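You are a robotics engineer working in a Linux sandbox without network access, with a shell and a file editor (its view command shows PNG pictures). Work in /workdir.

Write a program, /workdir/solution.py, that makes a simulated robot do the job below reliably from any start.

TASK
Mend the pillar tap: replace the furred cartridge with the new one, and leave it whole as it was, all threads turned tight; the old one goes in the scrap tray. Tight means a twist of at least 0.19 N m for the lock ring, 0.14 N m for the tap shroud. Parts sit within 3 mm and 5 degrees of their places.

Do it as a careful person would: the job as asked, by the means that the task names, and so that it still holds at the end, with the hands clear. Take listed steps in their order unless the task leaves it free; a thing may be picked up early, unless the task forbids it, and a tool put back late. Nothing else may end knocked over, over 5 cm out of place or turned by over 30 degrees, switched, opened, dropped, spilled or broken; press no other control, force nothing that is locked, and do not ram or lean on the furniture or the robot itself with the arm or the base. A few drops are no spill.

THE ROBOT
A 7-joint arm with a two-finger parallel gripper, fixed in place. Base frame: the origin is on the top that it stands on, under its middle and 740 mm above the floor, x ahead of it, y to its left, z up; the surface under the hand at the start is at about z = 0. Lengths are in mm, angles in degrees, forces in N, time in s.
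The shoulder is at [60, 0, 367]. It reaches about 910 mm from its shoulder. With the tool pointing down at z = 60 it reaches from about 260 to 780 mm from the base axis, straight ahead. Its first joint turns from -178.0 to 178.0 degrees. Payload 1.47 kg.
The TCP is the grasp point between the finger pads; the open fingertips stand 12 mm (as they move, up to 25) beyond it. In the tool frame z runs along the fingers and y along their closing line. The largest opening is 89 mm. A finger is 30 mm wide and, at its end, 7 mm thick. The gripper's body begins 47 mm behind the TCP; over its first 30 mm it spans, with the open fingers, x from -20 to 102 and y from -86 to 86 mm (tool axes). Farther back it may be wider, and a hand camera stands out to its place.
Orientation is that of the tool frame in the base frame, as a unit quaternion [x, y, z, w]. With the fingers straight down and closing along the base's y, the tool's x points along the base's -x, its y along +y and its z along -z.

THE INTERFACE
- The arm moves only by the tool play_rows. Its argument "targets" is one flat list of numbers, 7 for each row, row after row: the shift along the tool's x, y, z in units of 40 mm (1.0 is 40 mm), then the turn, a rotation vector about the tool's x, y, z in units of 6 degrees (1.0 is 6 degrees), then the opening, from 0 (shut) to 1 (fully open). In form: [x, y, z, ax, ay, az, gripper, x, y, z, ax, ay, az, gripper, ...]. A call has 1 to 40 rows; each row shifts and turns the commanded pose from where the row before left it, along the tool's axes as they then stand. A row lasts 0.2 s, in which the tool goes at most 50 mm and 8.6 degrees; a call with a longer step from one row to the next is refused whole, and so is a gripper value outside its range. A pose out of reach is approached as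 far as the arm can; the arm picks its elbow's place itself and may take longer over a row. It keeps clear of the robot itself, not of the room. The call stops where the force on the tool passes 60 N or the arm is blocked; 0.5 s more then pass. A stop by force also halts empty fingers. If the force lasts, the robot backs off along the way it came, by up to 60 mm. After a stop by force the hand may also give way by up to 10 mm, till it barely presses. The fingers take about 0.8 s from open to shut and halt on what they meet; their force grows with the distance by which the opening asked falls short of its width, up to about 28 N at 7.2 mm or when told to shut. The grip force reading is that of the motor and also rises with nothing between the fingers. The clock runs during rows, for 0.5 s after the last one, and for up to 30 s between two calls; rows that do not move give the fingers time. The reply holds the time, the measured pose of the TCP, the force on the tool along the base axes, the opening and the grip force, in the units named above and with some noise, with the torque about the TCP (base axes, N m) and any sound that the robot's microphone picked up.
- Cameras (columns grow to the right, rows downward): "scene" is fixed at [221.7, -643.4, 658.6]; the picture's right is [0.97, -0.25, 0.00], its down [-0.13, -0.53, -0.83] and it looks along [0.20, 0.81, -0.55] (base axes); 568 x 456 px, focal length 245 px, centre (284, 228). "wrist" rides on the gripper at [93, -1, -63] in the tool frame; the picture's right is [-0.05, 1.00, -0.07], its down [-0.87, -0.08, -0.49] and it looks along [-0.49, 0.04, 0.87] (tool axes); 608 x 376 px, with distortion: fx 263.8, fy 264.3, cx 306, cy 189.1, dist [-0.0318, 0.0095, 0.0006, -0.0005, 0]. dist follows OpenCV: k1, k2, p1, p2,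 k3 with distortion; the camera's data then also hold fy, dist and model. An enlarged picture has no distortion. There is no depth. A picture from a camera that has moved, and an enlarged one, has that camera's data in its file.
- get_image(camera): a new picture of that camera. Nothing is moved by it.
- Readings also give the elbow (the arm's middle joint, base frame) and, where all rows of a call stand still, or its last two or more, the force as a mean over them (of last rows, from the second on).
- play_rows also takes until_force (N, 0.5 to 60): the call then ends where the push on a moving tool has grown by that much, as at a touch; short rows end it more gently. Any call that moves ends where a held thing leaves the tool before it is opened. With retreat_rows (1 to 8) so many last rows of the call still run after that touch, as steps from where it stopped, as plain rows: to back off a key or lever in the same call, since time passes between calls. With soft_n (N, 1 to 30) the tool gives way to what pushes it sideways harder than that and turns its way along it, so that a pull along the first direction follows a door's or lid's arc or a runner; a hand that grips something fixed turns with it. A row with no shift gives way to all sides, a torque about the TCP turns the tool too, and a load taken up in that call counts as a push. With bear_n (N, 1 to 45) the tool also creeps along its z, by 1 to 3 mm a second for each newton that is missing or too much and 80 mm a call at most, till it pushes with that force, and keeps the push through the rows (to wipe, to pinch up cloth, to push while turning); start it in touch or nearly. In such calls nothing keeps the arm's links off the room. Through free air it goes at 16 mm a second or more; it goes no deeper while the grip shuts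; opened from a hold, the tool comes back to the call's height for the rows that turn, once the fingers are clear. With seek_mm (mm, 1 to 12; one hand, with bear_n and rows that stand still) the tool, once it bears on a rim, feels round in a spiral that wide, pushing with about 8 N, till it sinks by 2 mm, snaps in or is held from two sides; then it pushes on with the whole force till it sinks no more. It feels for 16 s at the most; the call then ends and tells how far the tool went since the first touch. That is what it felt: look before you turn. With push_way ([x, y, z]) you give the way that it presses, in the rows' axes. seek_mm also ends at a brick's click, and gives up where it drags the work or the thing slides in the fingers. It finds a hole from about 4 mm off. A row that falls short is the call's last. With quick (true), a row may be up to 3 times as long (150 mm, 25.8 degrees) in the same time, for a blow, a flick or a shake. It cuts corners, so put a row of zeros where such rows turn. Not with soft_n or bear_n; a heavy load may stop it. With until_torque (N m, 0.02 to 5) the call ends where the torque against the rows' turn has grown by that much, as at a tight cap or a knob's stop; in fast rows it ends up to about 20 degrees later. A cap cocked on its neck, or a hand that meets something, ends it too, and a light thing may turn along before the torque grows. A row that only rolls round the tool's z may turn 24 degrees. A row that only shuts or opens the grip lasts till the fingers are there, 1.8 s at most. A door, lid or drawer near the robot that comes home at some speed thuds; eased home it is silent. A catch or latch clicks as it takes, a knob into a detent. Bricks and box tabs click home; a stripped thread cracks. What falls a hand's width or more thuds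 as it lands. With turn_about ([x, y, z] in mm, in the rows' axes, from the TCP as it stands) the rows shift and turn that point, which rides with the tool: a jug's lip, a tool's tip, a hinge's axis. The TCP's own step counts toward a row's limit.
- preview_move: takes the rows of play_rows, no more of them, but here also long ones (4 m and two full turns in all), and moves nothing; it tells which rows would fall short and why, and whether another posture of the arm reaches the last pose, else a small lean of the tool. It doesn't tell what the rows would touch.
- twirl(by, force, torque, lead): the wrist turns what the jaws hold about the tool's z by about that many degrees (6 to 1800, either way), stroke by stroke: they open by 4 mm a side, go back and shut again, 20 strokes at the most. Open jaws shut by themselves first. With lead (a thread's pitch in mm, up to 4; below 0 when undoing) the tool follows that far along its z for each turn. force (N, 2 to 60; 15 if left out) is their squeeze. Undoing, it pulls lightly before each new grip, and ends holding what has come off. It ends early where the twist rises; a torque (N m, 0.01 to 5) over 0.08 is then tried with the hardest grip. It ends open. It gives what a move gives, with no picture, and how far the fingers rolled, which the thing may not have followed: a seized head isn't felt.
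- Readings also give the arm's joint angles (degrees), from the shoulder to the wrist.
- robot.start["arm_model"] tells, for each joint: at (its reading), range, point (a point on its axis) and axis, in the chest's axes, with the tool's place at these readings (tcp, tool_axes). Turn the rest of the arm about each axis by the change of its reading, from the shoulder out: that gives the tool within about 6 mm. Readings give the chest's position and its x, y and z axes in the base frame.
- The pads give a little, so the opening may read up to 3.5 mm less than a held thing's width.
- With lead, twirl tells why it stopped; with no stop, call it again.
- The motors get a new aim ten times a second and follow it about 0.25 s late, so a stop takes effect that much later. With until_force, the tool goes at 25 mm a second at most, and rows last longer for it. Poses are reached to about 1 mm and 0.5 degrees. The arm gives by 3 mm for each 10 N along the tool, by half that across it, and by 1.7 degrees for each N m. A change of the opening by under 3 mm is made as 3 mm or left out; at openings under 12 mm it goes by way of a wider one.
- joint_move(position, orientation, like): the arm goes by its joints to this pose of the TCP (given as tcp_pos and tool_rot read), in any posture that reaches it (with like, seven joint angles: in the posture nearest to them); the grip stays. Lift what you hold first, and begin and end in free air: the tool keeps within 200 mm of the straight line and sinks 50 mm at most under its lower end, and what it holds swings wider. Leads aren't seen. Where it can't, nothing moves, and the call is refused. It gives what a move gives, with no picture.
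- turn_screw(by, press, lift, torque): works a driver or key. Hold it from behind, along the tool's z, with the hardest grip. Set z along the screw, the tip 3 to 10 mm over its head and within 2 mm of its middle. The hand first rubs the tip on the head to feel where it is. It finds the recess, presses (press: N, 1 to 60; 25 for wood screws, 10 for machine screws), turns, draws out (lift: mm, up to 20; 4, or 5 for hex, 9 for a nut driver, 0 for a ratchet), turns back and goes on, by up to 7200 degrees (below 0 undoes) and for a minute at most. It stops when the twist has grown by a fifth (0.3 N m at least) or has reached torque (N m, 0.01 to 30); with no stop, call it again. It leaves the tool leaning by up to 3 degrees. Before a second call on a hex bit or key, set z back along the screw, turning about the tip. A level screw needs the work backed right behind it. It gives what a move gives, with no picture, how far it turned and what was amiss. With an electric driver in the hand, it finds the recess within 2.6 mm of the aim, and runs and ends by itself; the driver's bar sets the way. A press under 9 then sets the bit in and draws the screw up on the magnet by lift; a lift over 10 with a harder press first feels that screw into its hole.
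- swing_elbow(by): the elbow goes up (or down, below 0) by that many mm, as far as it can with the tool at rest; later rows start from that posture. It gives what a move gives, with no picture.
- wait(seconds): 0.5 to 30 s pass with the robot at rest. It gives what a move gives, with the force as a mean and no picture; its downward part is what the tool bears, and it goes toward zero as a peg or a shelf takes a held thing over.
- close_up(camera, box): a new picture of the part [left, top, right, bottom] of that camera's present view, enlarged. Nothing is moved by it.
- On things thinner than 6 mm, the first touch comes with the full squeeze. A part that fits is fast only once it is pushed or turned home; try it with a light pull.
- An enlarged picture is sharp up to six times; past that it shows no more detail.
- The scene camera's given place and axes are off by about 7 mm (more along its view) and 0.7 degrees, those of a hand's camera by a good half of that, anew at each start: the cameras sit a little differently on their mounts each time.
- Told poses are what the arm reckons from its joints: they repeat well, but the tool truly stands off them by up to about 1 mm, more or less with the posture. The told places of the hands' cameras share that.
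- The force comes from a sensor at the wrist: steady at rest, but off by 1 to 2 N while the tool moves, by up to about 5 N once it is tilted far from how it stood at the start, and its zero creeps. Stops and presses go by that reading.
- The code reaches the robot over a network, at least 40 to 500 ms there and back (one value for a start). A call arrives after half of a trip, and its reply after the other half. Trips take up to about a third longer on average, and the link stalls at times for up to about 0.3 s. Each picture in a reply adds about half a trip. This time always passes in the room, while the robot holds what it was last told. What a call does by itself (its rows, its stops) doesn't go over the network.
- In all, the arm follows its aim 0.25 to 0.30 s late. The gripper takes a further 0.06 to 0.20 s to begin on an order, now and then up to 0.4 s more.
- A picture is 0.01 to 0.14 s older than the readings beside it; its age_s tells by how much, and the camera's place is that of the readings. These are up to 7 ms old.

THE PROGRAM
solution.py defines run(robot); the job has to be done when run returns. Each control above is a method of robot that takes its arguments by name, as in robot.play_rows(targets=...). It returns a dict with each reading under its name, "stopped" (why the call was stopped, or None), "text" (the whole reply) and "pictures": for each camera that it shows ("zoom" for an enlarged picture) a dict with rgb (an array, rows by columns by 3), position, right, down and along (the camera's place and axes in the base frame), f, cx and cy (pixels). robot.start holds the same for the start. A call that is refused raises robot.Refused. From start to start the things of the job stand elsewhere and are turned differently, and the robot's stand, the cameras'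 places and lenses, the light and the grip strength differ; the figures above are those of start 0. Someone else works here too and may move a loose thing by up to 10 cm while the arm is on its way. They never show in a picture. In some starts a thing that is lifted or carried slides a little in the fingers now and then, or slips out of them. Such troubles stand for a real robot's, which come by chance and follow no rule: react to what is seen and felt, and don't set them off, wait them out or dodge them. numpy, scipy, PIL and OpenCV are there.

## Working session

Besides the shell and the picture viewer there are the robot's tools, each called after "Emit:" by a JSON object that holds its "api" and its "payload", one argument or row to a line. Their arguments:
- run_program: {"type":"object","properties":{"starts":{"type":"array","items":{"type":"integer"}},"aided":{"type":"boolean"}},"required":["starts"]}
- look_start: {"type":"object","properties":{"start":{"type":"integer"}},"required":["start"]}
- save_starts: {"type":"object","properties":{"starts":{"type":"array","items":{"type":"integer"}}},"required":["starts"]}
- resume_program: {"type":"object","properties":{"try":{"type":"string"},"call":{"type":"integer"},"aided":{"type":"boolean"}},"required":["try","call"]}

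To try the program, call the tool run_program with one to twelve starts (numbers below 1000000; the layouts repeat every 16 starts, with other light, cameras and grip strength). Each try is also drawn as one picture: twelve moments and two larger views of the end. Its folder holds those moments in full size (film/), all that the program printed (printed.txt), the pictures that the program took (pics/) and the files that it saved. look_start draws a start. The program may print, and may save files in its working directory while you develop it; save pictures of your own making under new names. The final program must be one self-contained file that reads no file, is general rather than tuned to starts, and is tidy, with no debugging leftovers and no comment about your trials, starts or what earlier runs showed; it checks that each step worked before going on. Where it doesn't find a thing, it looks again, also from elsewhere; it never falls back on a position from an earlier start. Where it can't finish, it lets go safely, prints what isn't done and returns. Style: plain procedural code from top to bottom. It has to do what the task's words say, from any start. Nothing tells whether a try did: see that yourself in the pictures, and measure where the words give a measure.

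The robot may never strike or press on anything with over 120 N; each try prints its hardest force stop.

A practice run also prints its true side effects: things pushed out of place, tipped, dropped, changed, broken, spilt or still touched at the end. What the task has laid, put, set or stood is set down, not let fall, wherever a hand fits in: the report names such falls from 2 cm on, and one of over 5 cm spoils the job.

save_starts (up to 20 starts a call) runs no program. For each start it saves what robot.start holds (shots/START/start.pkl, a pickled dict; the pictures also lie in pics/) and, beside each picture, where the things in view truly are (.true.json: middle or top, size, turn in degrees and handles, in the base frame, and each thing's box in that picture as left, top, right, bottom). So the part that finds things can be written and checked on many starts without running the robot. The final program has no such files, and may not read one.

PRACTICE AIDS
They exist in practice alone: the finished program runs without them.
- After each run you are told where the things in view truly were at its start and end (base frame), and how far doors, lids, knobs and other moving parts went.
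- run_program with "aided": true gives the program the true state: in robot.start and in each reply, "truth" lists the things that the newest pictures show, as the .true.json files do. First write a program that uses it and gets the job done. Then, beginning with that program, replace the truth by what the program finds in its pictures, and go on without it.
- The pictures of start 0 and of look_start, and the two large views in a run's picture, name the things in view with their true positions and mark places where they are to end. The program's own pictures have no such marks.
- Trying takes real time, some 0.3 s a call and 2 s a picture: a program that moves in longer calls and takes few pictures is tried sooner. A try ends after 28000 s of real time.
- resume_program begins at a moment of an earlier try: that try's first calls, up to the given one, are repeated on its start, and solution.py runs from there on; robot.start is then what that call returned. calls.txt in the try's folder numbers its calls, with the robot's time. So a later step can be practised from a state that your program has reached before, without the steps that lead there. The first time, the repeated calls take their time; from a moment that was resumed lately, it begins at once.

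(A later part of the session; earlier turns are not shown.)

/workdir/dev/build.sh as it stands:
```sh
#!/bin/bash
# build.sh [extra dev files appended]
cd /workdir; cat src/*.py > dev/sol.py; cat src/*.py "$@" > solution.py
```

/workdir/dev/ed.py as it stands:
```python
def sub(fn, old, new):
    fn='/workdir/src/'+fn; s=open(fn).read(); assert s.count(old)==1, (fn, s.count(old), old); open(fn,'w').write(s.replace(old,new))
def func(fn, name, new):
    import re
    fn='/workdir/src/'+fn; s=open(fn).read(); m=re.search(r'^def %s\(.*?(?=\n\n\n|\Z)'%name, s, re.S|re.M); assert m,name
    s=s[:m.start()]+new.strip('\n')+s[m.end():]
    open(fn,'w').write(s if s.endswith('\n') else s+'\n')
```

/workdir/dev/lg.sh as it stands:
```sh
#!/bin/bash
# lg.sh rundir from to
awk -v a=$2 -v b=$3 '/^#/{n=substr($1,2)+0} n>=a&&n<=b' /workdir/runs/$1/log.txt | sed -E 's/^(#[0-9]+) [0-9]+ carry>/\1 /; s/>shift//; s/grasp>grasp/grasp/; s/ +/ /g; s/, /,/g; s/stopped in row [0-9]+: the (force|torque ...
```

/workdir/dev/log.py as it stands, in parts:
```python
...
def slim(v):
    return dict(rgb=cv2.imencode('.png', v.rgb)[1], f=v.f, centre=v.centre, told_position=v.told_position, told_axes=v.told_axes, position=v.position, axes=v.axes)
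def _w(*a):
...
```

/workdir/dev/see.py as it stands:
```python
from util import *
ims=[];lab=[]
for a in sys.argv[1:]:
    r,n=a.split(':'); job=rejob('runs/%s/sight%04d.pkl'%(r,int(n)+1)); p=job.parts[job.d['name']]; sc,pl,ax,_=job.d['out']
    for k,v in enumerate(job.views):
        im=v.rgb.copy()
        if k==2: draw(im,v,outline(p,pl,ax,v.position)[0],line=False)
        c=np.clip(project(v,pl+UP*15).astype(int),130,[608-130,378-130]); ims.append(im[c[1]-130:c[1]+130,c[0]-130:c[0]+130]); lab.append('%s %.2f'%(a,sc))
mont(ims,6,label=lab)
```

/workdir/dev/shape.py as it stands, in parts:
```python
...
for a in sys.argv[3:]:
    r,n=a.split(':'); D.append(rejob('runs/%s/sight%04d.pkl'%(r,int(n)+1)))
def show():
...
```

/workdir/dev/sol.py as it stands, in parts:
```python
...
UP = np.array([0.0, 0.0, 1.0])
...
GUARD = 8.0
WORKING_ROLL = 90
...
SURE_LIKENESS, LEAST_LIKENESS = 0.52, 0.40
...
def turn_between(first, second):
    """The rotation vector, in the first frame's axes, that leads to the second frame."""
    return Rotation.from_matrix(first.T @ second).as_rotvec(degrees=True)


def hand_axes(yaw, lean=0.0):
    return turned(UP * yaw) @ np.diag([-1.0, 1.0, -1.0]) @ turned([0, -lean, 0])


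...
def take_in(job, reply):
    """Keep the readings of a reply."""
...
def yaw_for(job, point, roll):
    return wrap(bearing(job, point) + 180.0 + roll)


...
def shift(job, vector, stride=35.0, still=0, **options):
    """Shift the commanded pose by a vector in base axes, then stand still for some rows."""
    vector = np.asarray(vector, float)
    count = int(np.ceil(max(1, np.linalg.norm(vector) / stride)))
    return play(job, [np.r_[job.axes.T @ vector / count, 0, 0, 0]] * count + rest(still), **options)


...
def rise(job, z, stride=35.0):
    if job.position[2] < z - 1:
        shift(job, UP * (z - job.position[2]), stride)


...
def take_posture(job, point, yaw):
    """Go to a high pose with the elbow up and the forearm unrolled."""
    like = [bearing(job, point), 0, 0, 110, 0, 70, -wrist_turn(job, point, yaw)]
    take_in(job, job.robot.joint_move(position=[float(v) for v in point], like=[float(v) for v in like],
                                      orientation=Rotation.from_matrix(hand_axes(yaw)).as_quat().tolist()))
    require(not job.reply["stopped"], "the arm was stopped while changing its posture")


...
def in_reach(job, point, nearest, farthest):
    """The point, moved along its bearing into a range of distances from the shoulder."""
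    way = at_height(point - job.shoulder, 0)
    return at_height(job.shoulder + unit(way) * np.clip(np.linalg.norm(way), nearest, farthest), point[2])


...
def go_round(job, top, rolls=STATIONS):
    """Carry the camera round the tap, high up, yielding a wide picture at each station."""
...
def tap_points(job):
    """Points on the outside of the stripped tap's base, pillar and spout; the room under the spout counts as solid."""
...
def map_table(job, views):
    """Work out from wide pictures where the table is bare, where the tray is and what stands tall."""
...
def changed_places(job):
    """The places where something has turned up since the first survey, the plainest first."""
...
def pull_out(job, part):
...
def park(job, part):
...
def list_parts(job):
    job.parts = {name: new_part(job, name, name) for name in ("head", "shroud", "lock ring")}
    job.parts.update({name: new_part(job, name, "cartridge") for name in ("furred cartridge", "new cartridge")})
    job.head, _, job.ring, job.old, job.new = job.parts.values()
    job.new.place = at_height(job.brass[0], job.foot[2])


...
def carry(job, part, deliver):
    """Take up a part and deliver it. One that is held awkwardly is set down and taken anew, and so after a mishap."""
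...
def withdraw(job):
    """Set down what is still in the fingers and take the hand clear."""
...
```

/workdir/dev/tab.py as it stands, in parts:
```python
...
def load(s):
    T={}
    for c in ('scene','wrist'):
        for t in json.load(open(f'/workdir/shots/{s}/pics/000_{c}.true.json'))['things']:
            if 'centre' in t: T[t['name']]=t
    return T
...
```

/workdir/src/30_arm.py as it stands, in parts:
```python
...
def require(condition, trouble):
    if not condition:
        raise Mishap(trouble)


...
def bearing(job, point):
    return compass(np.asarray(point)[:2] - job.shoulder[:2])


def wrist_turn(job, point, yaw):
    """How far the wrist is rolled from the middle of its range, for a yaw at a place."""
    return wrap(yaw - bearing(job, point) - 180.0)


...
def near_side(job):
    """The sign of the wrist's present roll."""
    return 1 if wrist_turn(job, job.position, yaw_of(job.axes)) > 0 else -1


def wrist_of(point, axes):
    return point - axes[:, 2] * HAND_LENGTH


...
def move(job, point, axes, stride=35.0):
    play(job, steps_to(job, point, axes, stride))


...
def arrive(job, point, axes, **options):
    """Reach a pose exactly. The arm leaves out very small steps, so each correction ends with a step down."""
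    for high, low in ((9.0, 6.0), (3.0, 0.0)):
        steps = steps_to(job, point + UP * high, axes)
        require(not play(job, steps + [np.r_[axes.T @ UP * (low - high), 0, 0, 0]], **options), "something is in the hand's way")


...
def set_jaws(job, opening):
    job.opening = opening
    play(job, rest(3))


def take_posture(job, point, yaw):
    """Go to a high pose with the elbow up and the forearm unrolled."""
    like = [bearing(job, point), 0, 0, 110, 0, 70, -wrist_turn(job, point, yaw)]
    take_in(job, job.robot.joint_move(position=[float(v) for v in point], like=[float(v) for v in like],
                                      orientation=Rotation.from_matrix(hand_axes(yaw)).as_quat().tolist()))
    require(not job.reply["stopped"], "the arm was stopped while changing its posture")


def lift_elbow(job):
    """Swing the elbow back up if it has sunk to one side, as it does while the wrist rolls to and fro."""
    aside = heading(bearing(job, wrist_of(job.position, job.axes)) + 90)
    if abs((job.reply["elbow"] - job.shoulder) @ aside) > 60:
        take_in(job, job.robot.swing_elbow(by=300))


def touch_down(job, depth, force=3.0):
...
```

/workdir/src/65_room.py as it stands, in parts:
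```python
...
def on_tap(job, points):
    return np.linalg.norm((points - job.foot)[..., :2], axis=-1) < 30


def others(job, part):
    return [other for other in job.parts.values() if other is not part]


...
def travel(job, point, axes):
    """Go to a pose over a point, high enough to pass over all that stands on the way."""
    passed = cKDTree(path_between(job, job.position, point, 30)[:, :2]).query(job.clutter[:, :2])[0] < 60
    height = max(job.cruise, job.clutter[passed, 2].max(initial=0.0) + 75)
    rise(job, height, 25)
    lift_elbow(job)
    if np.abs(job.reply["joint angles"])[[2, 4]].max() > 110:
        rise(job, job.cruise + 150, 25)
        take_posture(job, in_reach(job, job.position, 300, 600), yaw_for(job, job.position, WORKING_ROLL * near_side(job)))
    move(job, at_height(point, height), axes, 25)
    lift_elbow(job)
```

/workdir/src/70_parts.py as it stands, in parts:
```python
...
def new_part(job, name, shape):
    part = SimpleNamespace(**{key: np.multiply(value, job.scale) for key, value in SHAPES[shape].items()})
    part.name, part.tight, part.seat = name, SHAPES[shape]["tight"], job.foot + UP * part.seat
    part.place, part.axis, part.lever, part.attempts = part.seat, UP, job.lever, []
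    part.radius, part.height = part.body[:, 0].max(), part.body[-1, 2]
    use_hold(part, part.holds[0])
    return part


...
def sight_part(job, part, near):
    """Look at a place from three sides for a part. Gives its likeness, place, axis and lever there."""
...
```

```bash
cd /workdir && dev/lg.sh 037_start0 159 193 J | sed -E 's/ F \[[^]]*\] T [^ ]*//' | cut -c1-130 | grep -v ease; echo; dev/lg.sh 037_start2 173 181 J | sed -E 's/ F \[[^]]*\] T [^ ]*//' | cut -c1-170
```

```text
#159 park>travel>rise p [468.5,89.4,244.7] y-77.7 J [-26,-4,38,3,47,-92] w 0.0 | furred cartridge [468,89,133] y-10 t0
DROP shroud [ -1. -0. 183.] -> [ -1. -0. 130.] 0
#160 park>travel>rise p [468.5,89.4,244.7] y-77.7 J [-26,-4,38,3,47,-92] w 0.0 | 
#161 recover p [468.5,89.4,244.7] y-77.7 J [-26,-4,38,3,47,-92] w 0.0 | 
#162 recover>let_go>set_jaws p [468.5,89.4,244.7] y-77.7 J [-26,-4,38,3,47,-92] w 59.6 | 
#163 locate>sight_part>sight_part>travel>move p [451.5,107.3,244.1] y-44.4 J [-21,-6,36,5,47,-124] w 59.6 | 
#164 locate>sight_part>sight_part p [451.8,107.3,244.3] y-44.7 J [-21,-6,36,5,47,-124] w 59.6 | 
#166 locate>sight_part>sight_part>travel>move p [493.3,95.4,244.2] y-167.8 J [-23,1,36,-1,49,1] w 59.6 | lock ring [468,89,129] y-
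#167 locate>sight_part>sight_part p [493.2,95.4,244.2] y-167.6 J [-23,1,36,-1,49,1] w 59.6 | 
#169 locate>sight_part>sight_part>travel>move p [460.9,65.2,244.3] y69.2 J [-25,-6,34,5,47,116] w 59.6 | 
#170 locate>sight_part>sight_part p [461.2,65.3,244.5] y69.3 J [-25,-6,34,5,47,116] w 59.6 | 
SIGHT shroud [468. 89. 0.] -> 0.60 TAP [ 0. -0.25 2.25] [0. 0. 1.] true [468.0,89.0,130.0] -37.0 0
CHOOSE_HOLD shroud (0,10,-90)
#172 pick_up>travel>move p [468.5,89.1,244.2] y102.5 J [-21,-4,33,3,48,87] w 59.6 | 
#173 pick_up>arrive p [468.7,88.5,149.1] y102.3 J [-23,11,34,-12,32,98] w 59.6 | 
#174 pick_up>arrive p [468.7,88.6,142.4] y102.3 J [-22,12,33,-13,31,99] w 59.6 | 
#175 pick_up>grasp p [468.7,88.6,142.5] y102.3 J [-22,12,33,-13,31,99] w 59.6 | 
#176 pick_up>grasp>set_jaws p [468.7,88.6,142.5] y101.9 J [-22,12,33,-13,31,100] w 45.2 | 
#177 pick_up>unscrew>roll_hand p [468.7,88.6,142.5] y110.9 J [-23,12,34,-13,31,91] w 46.1 | tap shroud [468,89,130] y-34 t0 in(-1,
#178 pick_up>unscrew>roll_hand p [468.4,88.7,144.1] y-78.7 J [-54,23,64,-37,37,-61] w 44.8 | 
#187 park>travel>rise p [468.8,89.0,245.1] y-78.2 J [-85,19,100,-25,52,-70] w 44.8 | tap shroud [469,89,231] y-34 t0 in(0,0,14)
#188 park>travel>lift_elbow p [469.2,89.0,244.9] y-78.2 J [-111,5,124,-6,48,-84] w 44.8 | 
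#189 park>travel>rise p [468.2,89.1,394.7] y-78.1 J [-116,17,134,-13,75,-78] w 44.8 | tap shroud [468,89,381] y-34 t0 in(0,-0,14)
#191 370 withdraw>recover p [468.4,88.9,394.3] y-78.1 J [-116,17,134,-13,75,-78] w 44.8 | 
#192 372 withdraw>park>travel>lift_elbow p [468.5,89.4,394.1] y-78.1 J [-137,13,152,-6,73,-83] w 44.8 | 

#173 locate>sight_part>sight_part p [40.3,-269.0,235.0] y85.5 J [-26,-73,-62,-58,84,48] w 88.9 | 
SIGHT shroud [ -93. -201. -10.] -> 0.61 [ -72.5 -201. -10.2] [ 0. 0. -1.] true [-72.0,-200.0,7.0] 146.0 180
CHOOSE_HOLD shroud (0,16,10)
#175 pick_up>travel>lift_elbow p [40.3,-269.0,235.0] y85.5 J [-26,-73,-62,-58,84,48] w 88.9 | 
#176 pick_up>travel>move p [-40.3,-229.4,235.3] y73.1 J [-27,-112,-60,-70,121,56] w 59.8 | 
#177 recover p [-40.2,-229.6,235.3] y73.1 J [-27,-112,-60,-70,121,56] w 59.8 | 
#178 recover>let_go>set_jaws p [-40.2,-229.6,235.3] y73.1 J [-27,-112,-60,-70,121,56] w 59.8 | 
#179 locate>sight_part>sight_part>travel>lift_elbow p [-40.2,-229.6,235.3] y73.1 J [-27,-112,-60,-70,121,56] w 59.8 | 
#180 locate>sight_part>sight_part>travel>move p [89.3,-257.9,234.7] y-143.5 J [-5,-96,-63,-67,105,-62] w 59.8 | 
#181 locate>sight_part>sight_part>travel>lift_elbow p [89.2,-257.9,234.8] y-143.6 J [-25,-62,-56,-50,74,-78] w 59.8 | 
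```

```bash
cd /workdir && grep -l "travel>take_posture" runs/*/log.txt; grep -h -B1 "travel>take_posture" runs/*/log.txt | sed -E 's/ F \[[^]]*\] T [^ ]*//' | cut -c1-150 | head -12; sed -n 188,193p runs/037_start0/calls.txt; cat > dev/e20.py <<'E'


def run(robot):
    job = SimpleNamespace(robot=robot, heard="", held=None, opening=0, camera_error=np.zeros(6))
    take_in(job, robot.start); job.shoulder = np.array([60., 0, 367])
    print(job.position, job.reply['joint angles'])
    p0 = job.position.copy()
    for p, roll in ((p0, 90), (p0, 60), (p0 + UP * 40, 90), (in_reach(job, p0, 310, 310), 90), (in_reach(job, p0, 520, 520), 90), (in_reach(job, p0 + UP * 40, 310, 310), 120)):
        try:
            take_posture(job, p, yaw_for(job, p, roll)); print('ok', p, roll, job.position, job.reply['joint angles'], job.reply['t']); break
        except robot.Refused as e:
            print('refused', p, roll, e)
E
dev/build.sh dev/e20.py
```

```text
runs/037_start13/log.txt
runs/037_start6/log.txt
runs/037_start9/log.txt
#1183 1779 carry>locate>sight_part>sight_part>travel>rise>shift p [464.7, -180.9, 386.3] y155.8 J [87, 15, -118, 14, 73, -11] w 88.8   | 
#1184 1782 carry>locate>sight_part>sight_part>travel>take_posture p [464.8, -181.2, 386.3] y66.0 J [-22, -6, -1, 0, 72, 90] w 88.8   | 
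--
#172 359 carry>locate>sight_part>sight_part>travel>rise>shift p [419.3, 76.9, 390.5] y-77.6 J [-131, 25, 149, -12, 75, -78] w 59.6   | 
#173 363 carry>locate>sight_part>sight_part>travel>take_posture p [419.2, 76.8, 390.3] y-78.0 J [12, -21, 0, 0, 73, -89] w 59.6   | 
--
#640 1086 carry>locate>sight_part>sight_part>travel>rise>shift p [383.9, 282.8, 396.3] y-4.7 J [-77, 18, 125, -15, 75, -121] w 88.8   | 
#641 1090 carry>locate>sight_part>sight_part>travel>take_posture p [384.2, 282.4, 396.4] y-48.8 J [39, -9, 1, 0, 73, -90] w 88.8   | 
--
#912 1585 carry>locate>sight_part>sight_part>travel>rise>shift p [460.5, 157.7, 395.8] y67.2 J [142, 16, -127, 13, 75, 122] w 88.8   | 
#913 1589 carry>locate>sight_part>sight_part>travel>take_posture p [460.7, 157.8, 395.8] y111.3 J [21, -9, 0, 0, 73, 90] w 88.8   | 
188 365.8 s swing_elbow
189 367.9 s play_rows
190 370.2 s play_rows
191 371.9 s swing_elbow
192 381.2 s play_rows
193 384.4 s play_rows
```

Emit:
{"api": "resume_program", "payload": {
  "try": "037_start0",
  "call": 189
}}

```text
start 0: the program ran to its end; ended at 370 s after 6 calls; force stops 0; side effects: tap shroud is still touched; picture: runs/038_start0/film.png
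truly, at the start (base frame, mm): new cartridge middle [614.0, 179.0, 32.0], turned -95.0 degrees; tap shroud middle [468.0, 89.0, 128.0], turned 137.0 degrees; tap head middle [465.0, 72.0, 162.0], turned -10.0 degrees; scrap tray top [652.0, 56.0, 4.0], turned 122.0 degrees; shampoo flask middle [277.0, -57.0, 60.0], turned -4.0 degrees; scrap tray middle [652.0, 56.0, 11.0], turned 122.0 degrees
truly, at the end (base frame, mm): new cartridge middle [614.0, 179.0, 32.0], turned -95.0 degrees; lock ring middle [468.0, 89.0, 129.0], turned -10.0 degrees; tap shroud middle [468.0, 89.0, 381.0], turned -34.0 degrees; tap head middle [476.0, -81.0, 17.0], turned 89.0 degrees; furred cartridge middle [468.0, 89.0, 133.0], turned -10.0 degrees; scrap tray top [652.0, 56.0, 4.0], turned 122.0 degrees; shampoo flask middle [277.0, -57.0, 60.0], turned -4.0 degrees; leaflet middle [571.0, 366.0, 132.0], turned -8.0 degrees; scrap tray middle [652.0, 56.0, 11.0], turned 122.0 degrees
[468.2  89.4 394.7] [-116.1, 17.4, 134.8, 117.9, -13.1, 75.1, -78.3]
refused [468.2  89.4 394.7] 90 it found no way there; nothing moved
refused [468.2  89.4 394.7] 60 it found no way there; nothing moved
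refused [468.2  89.4 434.7] 90 it found no way there; nothing moved
refused [362.82254126  66.3212523  394.7       ] 90 it found no way there; nothing moved
refused [567.96039179 111.24855224 394.7       ] 90 it found no way there; nothing moved
refused [362.82254126  66.3212523  434.7       ] 120 it found no way there; nothing moved
```

```bash
cd /workdir && python dev/see.py 037_start13:157 037_start60:204 037_start0:170 037_start2:173; ls runs/037_start13/sight0*.pkl | head -3; sed -n 155,159p runs/037_start13/calls.txt
```

```text
runs/037_start13/sight0081.pkl
runs/037_start13/sight0158.pkl
runs/037_start13/sight0183.pkl
155 258.9 s close_up
156 262.8 s play_rows
157 263.6 s play_rows
158 263.7 s close_up
159 265.3 s play_rows
```

View /tmp/m.png

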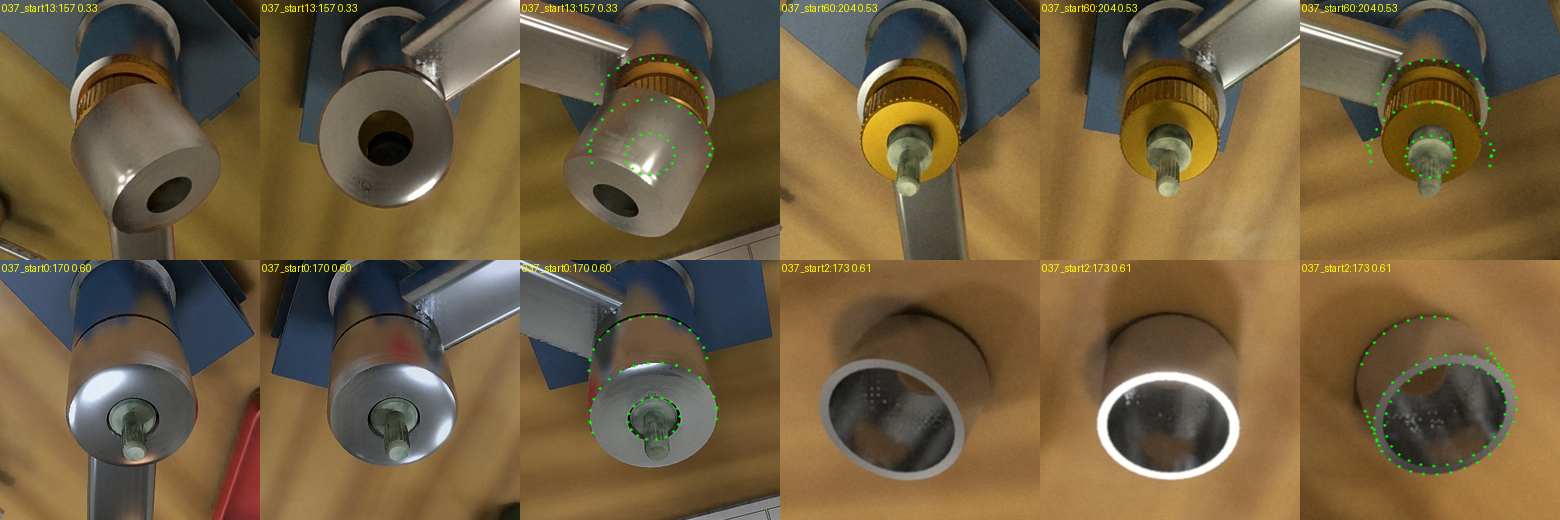

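```bash
cd /workdir && cat > dev/t.py <<'E'
from ed import *
func('30_arm.py','take_posture','''
def take_posture(job, point, yaw):
    """Go to a high pose, with the elbow up and the forearm unrolled if the arm finds a way to that posture."""
    like = [bearing(job, point), 0, 0, 110, 0, 70, -wrist_turn(job, point, yaw)]
    try:
        take_in(job, job.robot.joint_move(position=[float(v) for v in point], like=[float(v) for v in like],
                                          orientation=Rotation.from_matrix(hand_axes(yaw)).as_quat().tolist()))
    except job.robot.Refused:
        move(job, point, hand_axes(yaw))
    require(not job.reply["stopped"], "the arm was stopped while changing its posture")
''')
func('30_arm.py','lift_elbow','''
def lift_elbow(job):
    """Swing the elbow back up if it has sunk to one side, as it does while the wrist rolls, unless that would twist the arm further."""
    swivel, _, twist = job.reply["joint angles"][:3]
    if abs(twist) > 20 and abs(swivel - bearing(job, wrist_of(job.position, job.axes))) < 75:
        take_in(job, job.robot.swing_elbow(by=300))
''')
sub('65_room.py','''    if np.abs(job.reply["joint angles"])[[2, 4]].max() > 110:
''','''    if job.held is None and (np.abs(job.reply["joint angles"])[[2, 4]] > (45, 110)).any():
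''')
func('70_parts.py','locate','''
def square_up(job, part):
    """Set a part straight that may have fallen askew on the tap, by narrowing the fingers to its width from several sides."""
    point = part.seat + UP * (part.grip + 15)
    for roll in near_side(job) * np.array([90, 0, -90]):
        axes = hand_axes(yaw_for(job, point, roll))
        set_jaws(job, part.width + 36)
        travel(job, point, axes)
        arrive(job, point, axes, until_force=GUARD)
        for spare in range(30, -1, -6):
            set_jaws(job, part.width + spare)
    set_jaws(job, part.opening)


def trust(part, sighting):
    """A sighting's likeness, less for each time that the part could not be taken from that place."""
    return sighting[0] - 0.1 * sum(np.linalg.norm(sighting[1] - place) < 15 for place, _ in part.attempts)


def locate(job, part):
    """Find a part: where it was last, else on the tap or wherever the table has changed."""
    sightings = [sight_part(job, part, part.place)]
    if sightings[0][0] < SURE_LIKENESS and on_tap(job, part.place):
        square_up(job, part)
        sightings = [sight_part(job, part, part.place)]
    if trust(part, sightings[0]) < SURE_LIKENESS:
        places = changed_places(job) + list(job.brass[:3] if part is job.new else [])
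        places = [place for place in places if 190 < np.linalg.norm((place - job.shoulder)[:2]) < 850]
        places.sort(key=lambda place: any(np.linalg.norm(other.place - place) < 30 for other in others(job, part)))
        for place in places[:2] + [job.foot] + places[2:10]:
            sightings.append(sight_part(job, part, place))
            if trust(part, sightings[-1]) >= SURE_LIKENESS:
                break
    sightings = [sighting for sighting in sightings if sighting[0] >= LEAST_LIKENESS]
    require(sightings, f"the {part.name} is not to be seen")
    _, part.place, part.axis, part.lever = max(sightings, key=lambda sighting: trust(part, sighting))
''')
E
cd dev && python t.py && cd ..
cat dev/e15.py | head -40
```

```text
def _run(robot):
    job = new_job(robot); study(job); part = job.new
    rng = np.random.default_rng(int(abs(job.camera.f) * 1000) + 6)
    carry(job, job.head, park)
    carry(job, part, lambda job, part: None); home = at_height(job.brass[0], job.foot[2])
    for k in range(3):
        p = home + (job.foot - home) * rng.uniform(0, .25) + rng.normal(0, 15, 3)
        axes = hand_axes(yaw_for(job, p, 90)); p = in_reach(job, p, 300, 690)
        job.held = None; travel(job, p, axes)
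        let_go(job, part); play(job, rest(15)); look(job); play(job, rest(1)); part.place = at_height(p, job.foot[2])
        t = _true(part); _w('DROP', (p - job.foot).round(), '->', (np.array(t.get('centre', job.foot)) - job.foot).round(), t.get('tilt'))
        n = _L['n']
        carry(job, part, lambda job, part: None); print('recovered', k, 'calls', _L['n'] - n)
    withdraw(job)
```

```bash
cd /workdir && cat > dev/t.py <<'E'
from ed import *
func('70_parts.py','square_up','''
def square_up(job, part):
    """Set a part straight that may have fallen askew on the tap, by narrowing the fingers to its width from several sides."""
    point = part.seat + UP * (part.grip + 15)
    for roll in near_side(job) * np.array([90, 0, -90]):
        job.opening = part.width + 36
        travel(job, point, hand_axes(yaw_for(job, point, roll)))
        if not shift(job, point - job.position, until_force=GUARD):
            for spare in (30, 24, 18, 12, 6, 0, 36):
                set_jaws(job, part.width + spare)
''')
E
cd dev && python t.py && cd .. && cat > dev/res.py <<'E'
# res.py RUN sightcall deliver -> dev/e21.py : resume a job at a sighting
from util import *
d=pickle.load(open('runs/%s/sight%04d.pkl'%(sys.argv[1],int(sys.argv[2])+1),'rb')); j=dict(d['job']); v=d['views'][0]
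cam=vars(j.pop('camera')); j.pop('tray')
j['camera_error']=np.r_[v['told_axes'].T@(v['position']-v['told_position']),turn_between(v['told_axes'],v['axes'])]
lit=lambda D:'dict(%s)'%', '.join('%s=%s'%(k,'np.array(%r)'%x.tolist() if isinstance(x,np.ndarray) else repr(float(x))) for k,x in D.items())
open('dev/e21.py','w').write('''

def _run(robot):
    job = SimpleNamespace(robot=robot, heard="", held=None, opening=60, camera=SimpleNamespace(**%s), **%s)
    take_in(job, robot.wait(seconds=0.5)); job.tap = tap_points(job); job.survey_middle = job.top
    rise(job, job.top[2] + 200); job.survey = list(go_round(job, job.top)); map_table(job, job.survey); list_parts(job)
    part = job.parts[%r]; part.place = np.array(%r)
    locate(job, part); carry(job, part, %s); withdraw(job)
'''%(lit(cam),lit(j),d['name'],np.array(d['near']).tolist(),sys.argv[3]))
E
dev/build.sh && python dev/res.py 037_start13 157 park && dev/build.sh dev/log.py dev/e21.py
```

```text
(no output)
```

Emit:
{"api": "resume_program", "payload": {
  "try": "037_start13",
  "call": 157,
  "aided": true
}}

```text
start 13: the program ran to its end; ended at 594 s after 221 calls; force stops 0; side effects: none; picture: runs/039_start13/film.png
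truly, at the start (base frame, mm): new cartridge middle [645.0, 12.0, 23.0], turned -178.0 degrees; tap shroud middle [461.0, 9.0, 114.0], turned -10.0 degrees; tap head middle [458.0, -8.0, 148.0], turned -10.0 degrees; scrap tray top [688.0, -108.0, -4.0], turned 90.0 degrees; shampoo flask middle [259.0, -211.0, 52.0], turned -79.0 degrees
truly, at the end (base frame, mm): new cartridge middle [645.0, 12.0, 23.0], turned -178.0 degrees; tap shroud middle [470.0, 10.0, 132.0], turned -30.0 degrees; tap head middle [469.0, -159.0, 8.0], turned 97.0 degrees; shampoo flask middle [259.0, -211.0, 52.0], turned -79.0 degrees; scrap tray middle [688.0, -108.0, 4.0], turned 90.0 degrees
FAILED Mishap('the shroud is not to be seen') ['locate', 'require'] 135
```

```bash
cd /workdir && dev/lg.sh 039_start13 24 58 | cut -c1-170 | head -40
```

```text
#24 296 _run>locate>sight_part>sight_part>travel>move p [437.9,-4.1,234.9] y29.3 F [-0.4,-0.5,0.3] T 0.0 w 60.0 | 
#25 297 _run>locate>sight_part>sight_part>travel>lift_elbow p [438.2,-4.0,234.4] y29.5 F [-0.3,-0.3,0.1] T 0.0 w 60.0 | 
#26 297 _run>locate>sight_part>sight_part p [438.2,-4.0,234.4] y29.5 F [-0.2,-0.3,0.2] T 0.0 w 60.0 | 
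SIGHT shroud [460. 9. -8.] -> 0.34 TAP [ 3.5 -0.25 -2.5 ] [0. 0. 1.] true [470.0,10.0,132.0] -30.0 32
#28 299 _run>locate>square_up>travel>rise p [438.2,-4.0,235.4] y29.5 F [-0.5,-0.3,0.2] T 0.0 w 80.0 | 
#29 300 _run>locate>square_up>travel>lift_elbow p [438.1,-4.0,235.3] y29.5 F [-0.4,-0.5,0.4] T 0.0 w 80.0 | 
#30 302 _run>locate>square_up>travel>move p [460.9,9.4,235.6] y91.5 F [-0.3,0.0,0.0] T 0.0 w 80.0 | 
#31 303 _run>locate>square_up>travel>lift_elbow p [460.8,9.4,235.6] y91.1 F [-0.2,-0.3,-0.1] T 0.0 w 80.0 | 
#32 308 _run>locate>square_up p [460.2,9.1,142.6] y91.3 F [-0.3,-0.3,0.3] T 0.0 w 80.0 | 
#33 309 _run>locate>square_up>set_jaws p [459.9,8.9,142.3] y91.1 F [-0.4,-0.2,0.3] T 0.0 w 74.0 | 
#34 310 _run>locate>square_up>set_jaws p [461.3,8.9,142.9] y91.1 F [0.8,-0.3,0.4] T 0.0 w 68.5 | tap shroud [470,10,132] y-29 t32 in(-1,-9,11)
#35 312 _run>locate>square_up>set_jaws p [463.4,9.1,143.9] y91.1 F [4.2,-0.1,1.1] T -0.01 w 63.5 | tap shroud [469,10,132] y-29 t31 in(-1,-6,12)
#36 314 _run>locate>square_up>set_jaws p [465.4,9.2,146.1] y91.1 F [7.3,-0.1,2.2] T -0.02 w 58.5 | lock ring [461,9,117] y-146 t0 in(0,5,29); tap shroud [469,10,132] y-29
#37 315 _run>locate>square_up>set_jaws p [467.7,9.3,147.6] y91.1 F [9.5,0.6,3.6] T -0.04 w 53.5 | tap shroud [469,10,133] y-29 t30 in(-1,-1,15)
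#38 316 _run>locate>square_up>set_jaws p [467.6,9.3,147.7] y91.1 F [10.7,1.0,4.0] T -0.03 w 53.5 | tap shroud [469,10,133] y-29 t29 in(-1,-1,15)
#39 318 _run>locate>square_up>set_jaws p [467.7,9.3,147.8] y91.1 F [-0.1,-0.3,0.3] T 0.0 w 80.0 | tap shroud [470,10,132] y-29 t32 in(-1,-2,16)
#40 320 _run>locate>square_up>travel>rise p [462.2,9.0,230.4] y91.1 F [-0.2,-0.3,-0.4] T -0.01 w 80.0 | 
#41 323 _run>locate>square_up>travel>move p [460.8,9.5,235.4] y-178.6 F [-0.9,-0.4,0.3] T 0.0 w 80.0 | 
#42 327 _run>locate>square_up p [461.1,8.6,141.8] y-178.9 F [-0.6,-0.4,0.2] T 0.0 w 80.0 | 
#43 329 _run>locate>square_up>set_jaws p [461.1,8.6,141.7] y-178.9 F [-0.5,-0.5,0.2] T 0.0 w 74.0 | 
#44 330 _run>locate>square_up>set_jaws p [461.1,8.6,141.7] y-178.9 F [-0.5,-0.5,0.2] T 0.0 w 68.0 | 
#45 332 _run>locate>square_up>set_jaws p [461.1,8.6,141.6] y-178.9 F [-0.5,-0.5,0.2] T 0.0 w 62.0 | 
#46 333 _run>locate>square_up>set_jaws p [461.1,8.6,141.6] y-178.9 F [-0.5,-0.5,0.2] T 0.0 w 56.0 | 
#47 334 _run>locate>square_up>set_jaws p [461.1,8.5,141.6] y-178.9 F [-0.5,-0.5,0.2] T 0.0 w 50.0 | 
#48 336 _run>locate>square_up>set_jaws p [461.0,8.6,141.6] y-178.9 F [-0.6,-0.4,0.3] T 0.0 w 44.8 | tap shroud [470,10,132] y-30 t32 in(9,-1,10)
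#49 338 _run>locate>square_up>set_jaws p [461.0,8.6,141.5] y-178.9 F [-0.5,-0.4,0.2] T 0.0 w 80.5 | 
#50 339 _run>locate>square_up>travel>rise p [461.3,8.8,235.8] y-178.9 F [-0.5,-0.5,0.5] T 0.01 w 80.5 | 
#51 342 _run>locate>square_up>travel>move p [460.8,9.1,235.5] y-88.4 F [-0.3,-0.4,0.2] T 0.0 w 80.5 | 
#52 346 _run>locate>square_up p [460.4,9.1,142.1] y-88.5 F [-0.8,-0.5,0.1] T 0.01 w 80.5 | 
#53 348 _run>locate>square_up>set_jaws p [459.9,9.3,142.4] y-88.5 F [-0.7,-0.4,0.1] T 0.01 w 74.5 | 
#54 349 _run>locate>square_up>set_jaws p [461.1,9.4,143.2] y-88.5 F [1.0,-0.1,0.7] T 0.0 w 69.2 | 
#55 351 _run>locate>square_up>set_jaws p [463.5,9.3,144.8] y-88.5 F [4.0,0.0,1.7] T 0.01 w 63.2 | tap shroud [469,10,132] y-30 t31 in(1,5,13)
#56 352 _run>locate>square_up>set_jaws p [465.6,9.2,146.3] y-88.4 F [7.0,0.1,2.0] T 0.01 w 57.5 | tap shroud [469,10,132] y-30 t30 in(1,3,14)
#57 354 _run>locate>square_up>set_jaws p [467.9,9.4,147.4] y-88.4 F [9.7,0.5,2.3] T 0.01 w 53.5 | tap shroud [469,9,133] y-30 t30 in(-0,1,14)
#58 355 _run>locate>square_up>set_jaws p [468.0,9.5,147.4] y-88.4 F [9.8,1.0,3.3] T 0.01 w 53.5 | 
```

```bash
cd /workdir && cat > dev/t.py <<'E'
from ed import *
import re
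s=open('/workdir/src/70_parts.py').read()
for n in ('square_up','trust','locate'):
    s,k=re.subn(r'^def %s\(.*?\n\n\n'%n,'',s,flags=re.S|re.M); assert k==1
open('/workdir/src/70_parts.py','w').write(s)
s=open('/workdir/src/90_run.py').read()
m=re.search(r'^def recover\(.*?\n\n\n',s,re.S|re.M); rec=m[0].rstrip('\n')
open('/workdir/src/90_run.py','w').write(s.replace(m[0],''))
open('/workdir/src/85_mishap.py','w').write('''

# ---------------------------------------------------------------- finding a part again

def fish_off(job, part):
    """Feel for a part that may have fallen askew on the tap. If the fingers get hold of it, set it on the table."""
    point = part.seat + UP * (part.grip + 15)
    for roll in (WORKING_ROLL * near_side(job), 0):
        job.opening = part.width + 36
        travel(job, point, hand_axes(yaw_for(job, point, roll)))
        if not shift(job, point - job.position, until_force=GUARD):
            job.tare = job.force
            set_jaws(job, 0)
            if job.width > part.width - 2.5:
                job.held = part
                pull_out(job, part)
                park(job, part)
                return
            set_jaws(job, part.width + 36)


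def trust(part, sighting):
    """A sighting's likeness, less for each time that the part could not be taken from that place."""
    return sighting[0] - 0.1 * sum(np.linalg.norm(sighting[1] - place) < 15 for place, _ in part.attempts)


def locate(job, part):
    """Find a part: where it was last, else on the tap or wherever the table has changed."""
    sightings = [sight_part(job, part, part.place)]
    if trust(part, sightings[0]) < LEAST_LIKENESS and on_tap(job, part.place):
        fish_off(job, part)
        sightings = [sight_part(job, part, part.place)]
    if trust(part, sightings[0]) < SURE_LIKENESS:
        places = changed_places(job) + list(job.brass[:3] if part is job.new else [])
        places = [place for place in places if 190 < np.linalg.norm((place - job.shoulder)[:2]) < 850]
        places.sort(key=lambda place: any(np.linalg.norm(other.place - place) < 30 for other in others(job, part)))
        for place in places[:2] + [job.foot] + places[2:10]:
            sightings.append(sight_part(job, part, place))
            if trust(part, sightings[-1]) >= SURE_LIKENESS:
                break
    sightings = [sighting for sighting in sightings if sighting[0] >= LEAST_LIKENESS]
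    require(sightings, f"the {part.name} is not to be seen")
    _, part.place, part.axis, part.lever = max(sightings, key=lambda sighting: trust(part, sighting))


'''+rec+'\n')
E
cd dev && python t.py && cd .. && dev/build.sh dev/log.py dev/e21.py
```

```text
(no output)
```

Emit:
{"api": "resume_program", "payload": {
  "try": "037_start13",
  "call": 157,
  "aided": true
}}

```text
start 13: the program ran to its end; ended at 336 s after 45 calls; force stops 0; side effects: the hand isn't clear of tap head; picture: runs/040_start13/film.png
truly, at the start (base frame, mm): new cartridge middle [645.0, 12.0, 23.0], turned -178.0 degrees; tap shroud middle [461.0, 9.0, 114.0], turned -10.0 degrees; tap head middle [458.0, -8.0, 148.0], turned -10.0 degrees; scrap tray top [688.0, -108.0, -4.0], turned 90.0 degrees; shampoo flask middle [259.0, -211.0, 52.0], turned -79.0 degrees
truly, at the end (base frame, mm): new cartridge middle [645.0, 12.0, 23.0], turned -178.0 degrees; lock ring middle [461.0, 9.0, 117.0], turned -144.0 degrees; tap shroud middle [522.0, -199.0, 8.0], turned 117.0 degrees; tap head middle [469.0, -159.0, 8.0], turned 97.0 degrees; scrap tray top [688.0, -108.0, -4.0], turned 90.0 degrees; scrap tray middle [688.0, -108.0, 4.0], turned 90.0 degrees; shampoo flask middle [259.0, -211.0, 52.0], turned -79.0 degrees; leaflet middle [596.0, 246.0, 118.0], turned -7.0 degrees
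FAILED AttributeError("'types.SimpleNamespace' object has no attribute 'lever_in_hand'") ['locate', 'fish_off', 'park', 'set_down'] 1059
```

```bash
cd /workdir && cat > dev/t.py <<'E'
from ed import *
sub('70_parts.py','''    part.place, part.axis, part.lever, part.attempts = part.seat, UP, job.lever, []
''','''    part.place, part.axis, part.lever, part.lever_in_hand, part.attempts = part.seat, UP, job.lever, 0.0, []
''')
E
cd dev && python t.py && cd .. && dev/build.sh dev/log.py
```

```text
(no output)
```

Emit:
{"api": "run_program", "payload": {
  "starts": [70,71,72,73,74,75,76,77,78,79,80,81],
  "aided": true
}}

```text
start 70: the program ran to its end; ended at 1048 s after 541 calls; force stops 0; side effects: none; picture: runs/041_start70/film.png
truly, at the start (base frame, mm): new cartridge middle [592.0, 31.0, 28.0], turned 161.0 degrees; tap shroud middle [419.0, 78.0, 124.0], turned 162.0 degrees; tap head middle [418.0, 60.0, 158.0], turned -4.0 degrees; scrap tray top [656.0, -21.0, -1.0], turned 84.0 degrees; leaflet middle [539.0, 291.0, 132.0], turned -18.0 degrees
truly, at the end (base frame, mm): tap shroud middle [419.0, 78.0, 123.0], turned 65.0 degrees; tap head middle [418.0, 60.0, 158.0], turned -4.0 degrees; furred cartridge middle [656.0, -19.0, 31.0], turned -108.0 degrees; scrap tray top [657.0, -21.0, -1.0], turned 84.0 degrees; leaflet middle [539.0, 291.0, 132.0], turned -18.0 degrees; shampoo flask middle [255.0, -156.0, 56.0], turned -7.0 degrees; scrap tray middle [657.0, -21.0, 7.0], turned 84.0 degrees
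Trying again, as the lock ring is not in the fingers
The tap is mended.

start 71: the program ran to its end; ended at 1605 s after 940 calls; force stops 0; side effects: none; picture: runs/041_start71/film.png
truly, at the start (base frame, mm): new cartridge middle [391.0, 44.0, 29.0], turned 56.0 degrees; tap shroud middle [438.0, -16.0, 122.0], turned 36.0 degrees; tap head middle [436.0, -33.0, 156.0], turned -5.0 degrees; scrap tray top [574.0, 40.0, 2.0], turned -114.0 degrees; leaflet middle [544.0, 263.0, 134.0], turned -6.0 degrees; hand wash flask middle [228.0, 179.0, 58.0], turned 64.0 degrees; scrap tray middle [574.0, 40.0, 11.0], turned -114.0 degrees
truly, at the end (base frame, mm): tap shroud middle [438.0, -16.0, 122.0], turned 101.0 degrees; tap head middle [436.0, -33.0, 156.0], turned -5.0 degrees; furred cartridge middle [573.0, 40.0, 34.0], turned 59.0 degrees; scrap tray top [575.0, 40.0, 2.0], turned -114.0 degrees; scrap tray middle [575.0, 40.0, 11.0], turned -114.0 degrees; shampoo flask middle [308.0, -258.0, 58.0], turned -31.0 degrees; leaflet middle [544.0, 263.0, 134.0], turned -6.0 degrees; hand wash flask middle [228.0, 179.0, 58.0], turned 64.0 degrees
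Trying again, as the head slipped
Trying again, as the new cartridge slipped
Trying again, as the new cartridge slipped
Trying again, as the lever does not point as it did
Trying again, as the lever does not point as it did
The tap is mended.

start 72: the program ran to its end; ended at 1039 s after 533 calls; force stops 0; side effects: none; picture: runs/041_start72/film.png
truly, at the start (base frame, mm): new cartridge middle [461.0, -5.0, 24.0], turned -173.0 degrees; tap shroud middle [529.0, 82.0, 119.0], turned -109.0 degrees; tap head middle [531.0, 65.0, 152.0], turned 7.0 degrees; scrap tray top [721.0, 183.0, -3.0], turned -80.0 degrees; shampoo flask middle [434.0, -174.0, 52.0], turned 20.0 degrees
truly, at the end (base frame, mm): tap shroud middle [529.0, 82.0, 118.0], turned 116.0 degrees; tap head middle [531.0, 65.0, 152.0], turned 7.0 degrees; furred cartridge middle [722.0, 182.0, 28.0], turned -78.0 degrees; scrap tray top [721.0, 183.0, -3.0], turned -80.0 degrees; shampoo flask middle [434.0, -174.0, 52.0], turned 20.0 degrees; scrap tray middle [721.0, 183.0, 5.0], turned -80.0 degrees; leaflet middle [517.0, 390.0, 132.0], turned 7.0 degrees; hand wash flask middle [263.0, 193.0, 52.0], turned 11.0 degrees
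The tap is mended.

start 73: the program ran to its end; ended at 1132 s after 648 calls; force stops 0; side effects: none; picture: runs/041_start73/film.png
truly, at the start (base frame, mm): new cartridge middle [494.0, 367.0, 30.0], turned -50.0 degrees; tap shroud middle [505.0, 270.0, 120.0], turned -141.0 degrees; tap head middle [508.0, 254.0, 152.0], turned 11.0 degrees; scrap tray top [717.0, 214.0, 4.0], turned 22.0 degrees; hand wash flask middle [241.0, 388.0, 60.0], turned 48.0 degrees
truly, at the end (base frame, mm): tap shroud middle [505.0, 270.0, 119.0], turned -174.0 degrees; tap head middle [509.0, 254.0, 152.0], turned 12.0 degrees; furred cartridge middle [718.0, 214.0, 34.0], turned -11.0 degrees; scrap tray top [717.0, 214.0, 4.0], turned 22.0 degrees; scrap tray middle [717.0, 214.0, 13.0], turned 22.0 degrees; shampoo flask middle [381.0, 4.0, 60.0], turned 47.0 degrees; leaflet middle [576.0, 571.0, 140.0], turned 3.0 degrees; hand wash flask middle [241.0, 388.0, 60.0], turned 48.0 degrees
Trying again, as the shroud is no longer where it was
Trying again, as the lever does not point as it did
The tap is mended.

start 74: the program ran to its end; ended at 1039 s after 505 calls; force stops 0; side effects: none; picture: runs/041_start74/film.png
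truly, at the start (base frame, mm): new cartridge middle [405.0, 153.0, 22.0], turned 162.0 degrees; tap shroud middle [470.0, 264.0, 111.0], turned 101.0 degrees; tap head middle [474.0, 248.0, 143.0], turned 13.0 degrees; scrap tray top [742.0, 305.0, -4.0], turned 30.0 degrees; hand wash flask middle [95.0, 344.0, 52.0], turned 22.0 degrees; leaflet middle [496.0, 482.0, 116.0], turned 14.0 degrees
truly, at the end (base frame, mm): tap shroud middle [470.0, 264.0, 111.0], turned 41.0 degrees; tap head middle [474.0, 248.0, 143.0], turned 14.0 degrees; furred cartridge middle [740.0, 299.0, 26.0], turned -97.0 degrees; scrap tray top [743.0, 305.0, -4.0], turned 30.0 degrees; shampoo flask middle [400.0, 51.0, 52.0], turned 18.0 degrees; leaflet middle [496.0, 482.0, 116.0], turned 14.0 degrees; scrap tray middle [743.0, 305.0, 4.0], turned 30.0 degrees
The tap is mended.

start 75: the program ran to its end; ended at 964 s after 513 calls; force stops 0; side effects: none; picture: runs/041_start75/film.png
truly, at the start (base frame, mm): new cartridge middle [615.0, -55.0, 33.0], turned 151.0 degrees; tap shroud middle [501.0, -100.0, 135.0], turned -12.0 degrees; tap head middle [498.0, -118.0, 172.0], turned -12.0 degrees; scrap tray top [779.0, -225.0, 3.0], turned -167.0 degrees; shampoo flask middle [286.0, -312.0, 59.0], turned 20.0 degrees
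truly, at the end (base frame, mm): tap shroud middle [501.0, -100.0, 135.0], turned 96.0 degrees; tap head middle [498.0, -118.0, 172.0], turned -11.0 degrees; furred cartridge middle [765.0, -221.0, 37.0], turned -95.0 degrees; scrap tray top [779.0, -225.0, 3.0], turned -167.0 degrees; leaflet middle [655.0, 88.0, 131.0], turned -12.0 degrees; shampoo flask middle [286.0, -312.0, 59.0], turned 20.0 degrees
The tap is mended.

start 76: the program ran to its end; ended at 1059 s after 581 calls; force stops 0; side effects: none; picture: runs/041_start76/film.png
truly, at the start (base frame, mm): new cartridge middle [784.0, 215.0, 31.0], turned -107.0 degrees; tap shroud middle [499.0, 175.0, 124.0], turned -157.0 degrees; tap head middle [502.0, 158.0, 157.0], turned 12.0 degrees; scrap tray top [676.0, 237.0, 4.0], turned 121.0 degrees; shampoo flask middle [397.0, -16.0, 60.0], turned 2.0 degrees
truly, at the end (base frame, mm): tap shroud middle [499.0, 175.0, 124.0], turned 117.0 degrees; tap head middle [502.0, 158.0, 157.0], turned 11.0 degrees; furred cartridge middle [676.0, 239.0, 35.0], turned -70.0 degrees; scrap tray top [676.0, 237.0, 4.0], turned 121.0 degrees; shampoo flask middle [397.0, -16.0, 60.0], turned 2.0 degrees; scrap tray middle [676.0, 237.0, 12.0], turned 121.0 degrees; leaflet middle [419.0, 461.0, 131.0], turned 8.0 degrees
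Trying again, as the lever does not point as it did
The tap is mended.

start 77: the program ran to its end; ended at 980 s after 526 calls; force stops 0; side effects: none; picture: runs/041_start77/film.png
truly, at the start (base frame, mm): new cartridge middle [645.0, 12.0, 23.0], turned -178.0 degrees; tap shroud middle [461.0, 9.0, 114.0], turned -10.0 degrees; tap head middle [458.0, -8.0, 148.0], turned -10.0 degrees; scrap tray top [688.0, -108.0, -4.0], turned 90.0 degrees; hand wash flask middle [275.0, 231.0, 52.0], turned 3.0 degrees; leaflet middle [596.0, 246.0, 118.0], turned -7.0 degrees
truly, at the end (base frame, mm): tap shroud middle [461.0, 9.0, 114.0], turned 65.0 degrees; tap head middle [458.0, -8.0, 148.0], turned -10.0 degrees; furred cartridge middle [689.0, -108.0, 27.0], turned -92.0 degrees; scrap tray top [688.0, -108.0, -4.0], turned 90.0 degrees; leaflet middle [596.0, 246.0, 118.0], turned -7.0 degrees; shampoo flask middle [259.0, -211.0, 52.0], turned -79.0 degrees; hand wash flask middle [275.0, 231.0, 52.0], turned 3.0 degrees; scrap tray middle [688.0, -108.0, 4.0], turned 90.0 degrees
Trying again, as the lock ring is no longer where it was
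The tap is mended.

start 78: the program ran to its end; ended at 1092 s after 545 calls; force stops 0; side effects: none; picture: runs/041_start78/film.png
truly, at the start (base frame, mm): new cartridge middle [315.0, -324.0, 28.0], turned -162.0 degrees; tap shroud middle [434.0, -279.0, 125.0], turned -155.0 degrees; tap head middle [437.0, -261.0, 160.0], turned 169.0 degrees; scrap tray top [192.0, -306.0, -1.0], turned 151.0 degrees
truly, at the end (base frame, mm): tap shroud middle [434.0, -279.0, 125.0], turned 176.0 degrees; tap head middle [437.0, -261.0, 160.0], turned 169.0 degrees; furred cartridge middle [193.0, -308.0, 32.0], turned -171.0 degrees; scrap tray top [192.0, -306.0, -1.0], turned 151.0 degrees; shampoo flask middle [601.0, -119.0, 55.0], turned -144.0 degrees; leaflet middle [353.0, -553.0, 135.0], turned 163.0 degrees; scrap tray middle [192.0, -306.0, 7.0], turned 151.0 degrees; hand wash flask middle [685.0, -444.0, 55.0], turned -171.0 degrees
The tap is mended.

start 79: the program ran to its end; ended at 984 s after 541 calls; force stops 0; side effects: none; picture: runs/041_start79/film.png
truly, at the start (base frame, mm): new cartridge middle [459.0, 294.0, 28.0], turned -40.0 degrees; tap shroud middle [436.0, 373.0, 127.0], turned -73.0 degrees; tap head middle [426.0, 388.0, 163.0], turned -148.0 degrees; scrap tray top [280.0, 351.0, -1.0], turned 83.0 degrees; leaflet middle [466.0, 89.0, 118.0], turned -161.0 degrees
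truly, at the end (base frame, mm): tap shroud middle [436.0, 373.0, 127.0], turned -131.0 degrees; tap head middle [426.0, 388.0, 163.0], turned -148.0 degrees; furred cartridge middle [281.0, 353.0, 32.0], turned -74.0 degrees; scrap tray top [280.0, 351.0, -1.0], turned 83.0 degrees; scrap tray middle [280.0, 351.0, 7.0], turned 83.0 degrees; shampoo flask middle [422.0, 629.0, 55.0], turned -121.0 degrees; leaflet middle [466.0, 89.0, 118.0], turned -161.0 degrees; hand wash flask middle [717.0, 394.0, 55.0], turned -128.0 degrees
The tap is mended.

start 80: the program ran to its end; ended at 934 s after 512 calls; force stops 0; side effects: none; picture: runs/041_start80/film.png
truly, at the start (base frame, mm): new cartridge middle [614.0, 179.0, 32.0], turned -95.0 degrees; tap shroud middle [468.0, 89.0, 128.0], turned 137.0 degrees; tap head middle [465.0, 72.0, 162.0], turned -10.0 degrees; scrap tray top [652.0, 56.0, 4.0], turned 122.0 degrees; hand wash flask middle [182.0, 321.0, 60.0], turned 38.0 degrees
truly, at the end (base frame, mm): tap shroud middle [468.0, 89.0, 128.0], turned 44.0 degrees; tap head middle [465.0, 72.0, 162.0], turned -9.0 degrees; furred cartridge middle [652.0, 60.0, 36.0], turned -72.0 degrees; scrap tray top [653.0, 56.0, 4.0], turned 122.0 degrees; shampoo flask middle [277.0, -57.0, 60.0], turned -4.0 degrees; scrap tray middle [653.0, 56.0, 11.0], turned 122.0 degrees; leaflet middle [571.0, 366.0, 132.0], turned -8.0 degrees
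The tap is mended.

start 81: the program ran to its end; ended at 1027 s after 526 calls; force stops 0; side effects: none; picture: runs/041_start81/film.png
truly, at the start (base frame, mm): new cartridge middle [462.0, 184.0, 25.0], turned -49.0 degrees; tap shroud middle [364.0, 108.0, 122.0], turned 98.0 degrees; tap head middle [367.0, 91.0, 157.0], turned 10.0 degrees; scrap tray top [546.0, 108.0, -3.0], turned -14.0 degrees; leaflet middle [352.0, 333.0, 133.0], turned 12.0 degrees
truly, at the end (base frame, mm): tap shroud middle [364.0, 108.0, 122.0], turned 125.0 degrees; tap head middle [367.0, 90.0, 157.0], turned 9.0 degrees; furred cartridge middle [548.0, 108.0, 30.0], turned -28.0 degrees; scrap tray top [546.0, 108.0, -3.0], turned -14.0 degrees; leaflet middle [352.0, 333.0, 133.0], turned 12.0 degrees; shampoo flask middle [293.0, -141.0, 53.0], turned -17.0 degrees; scrap tray middle [546.0, 108.0, 6.0], turned -14.0 degrees
The tap is mended.
```

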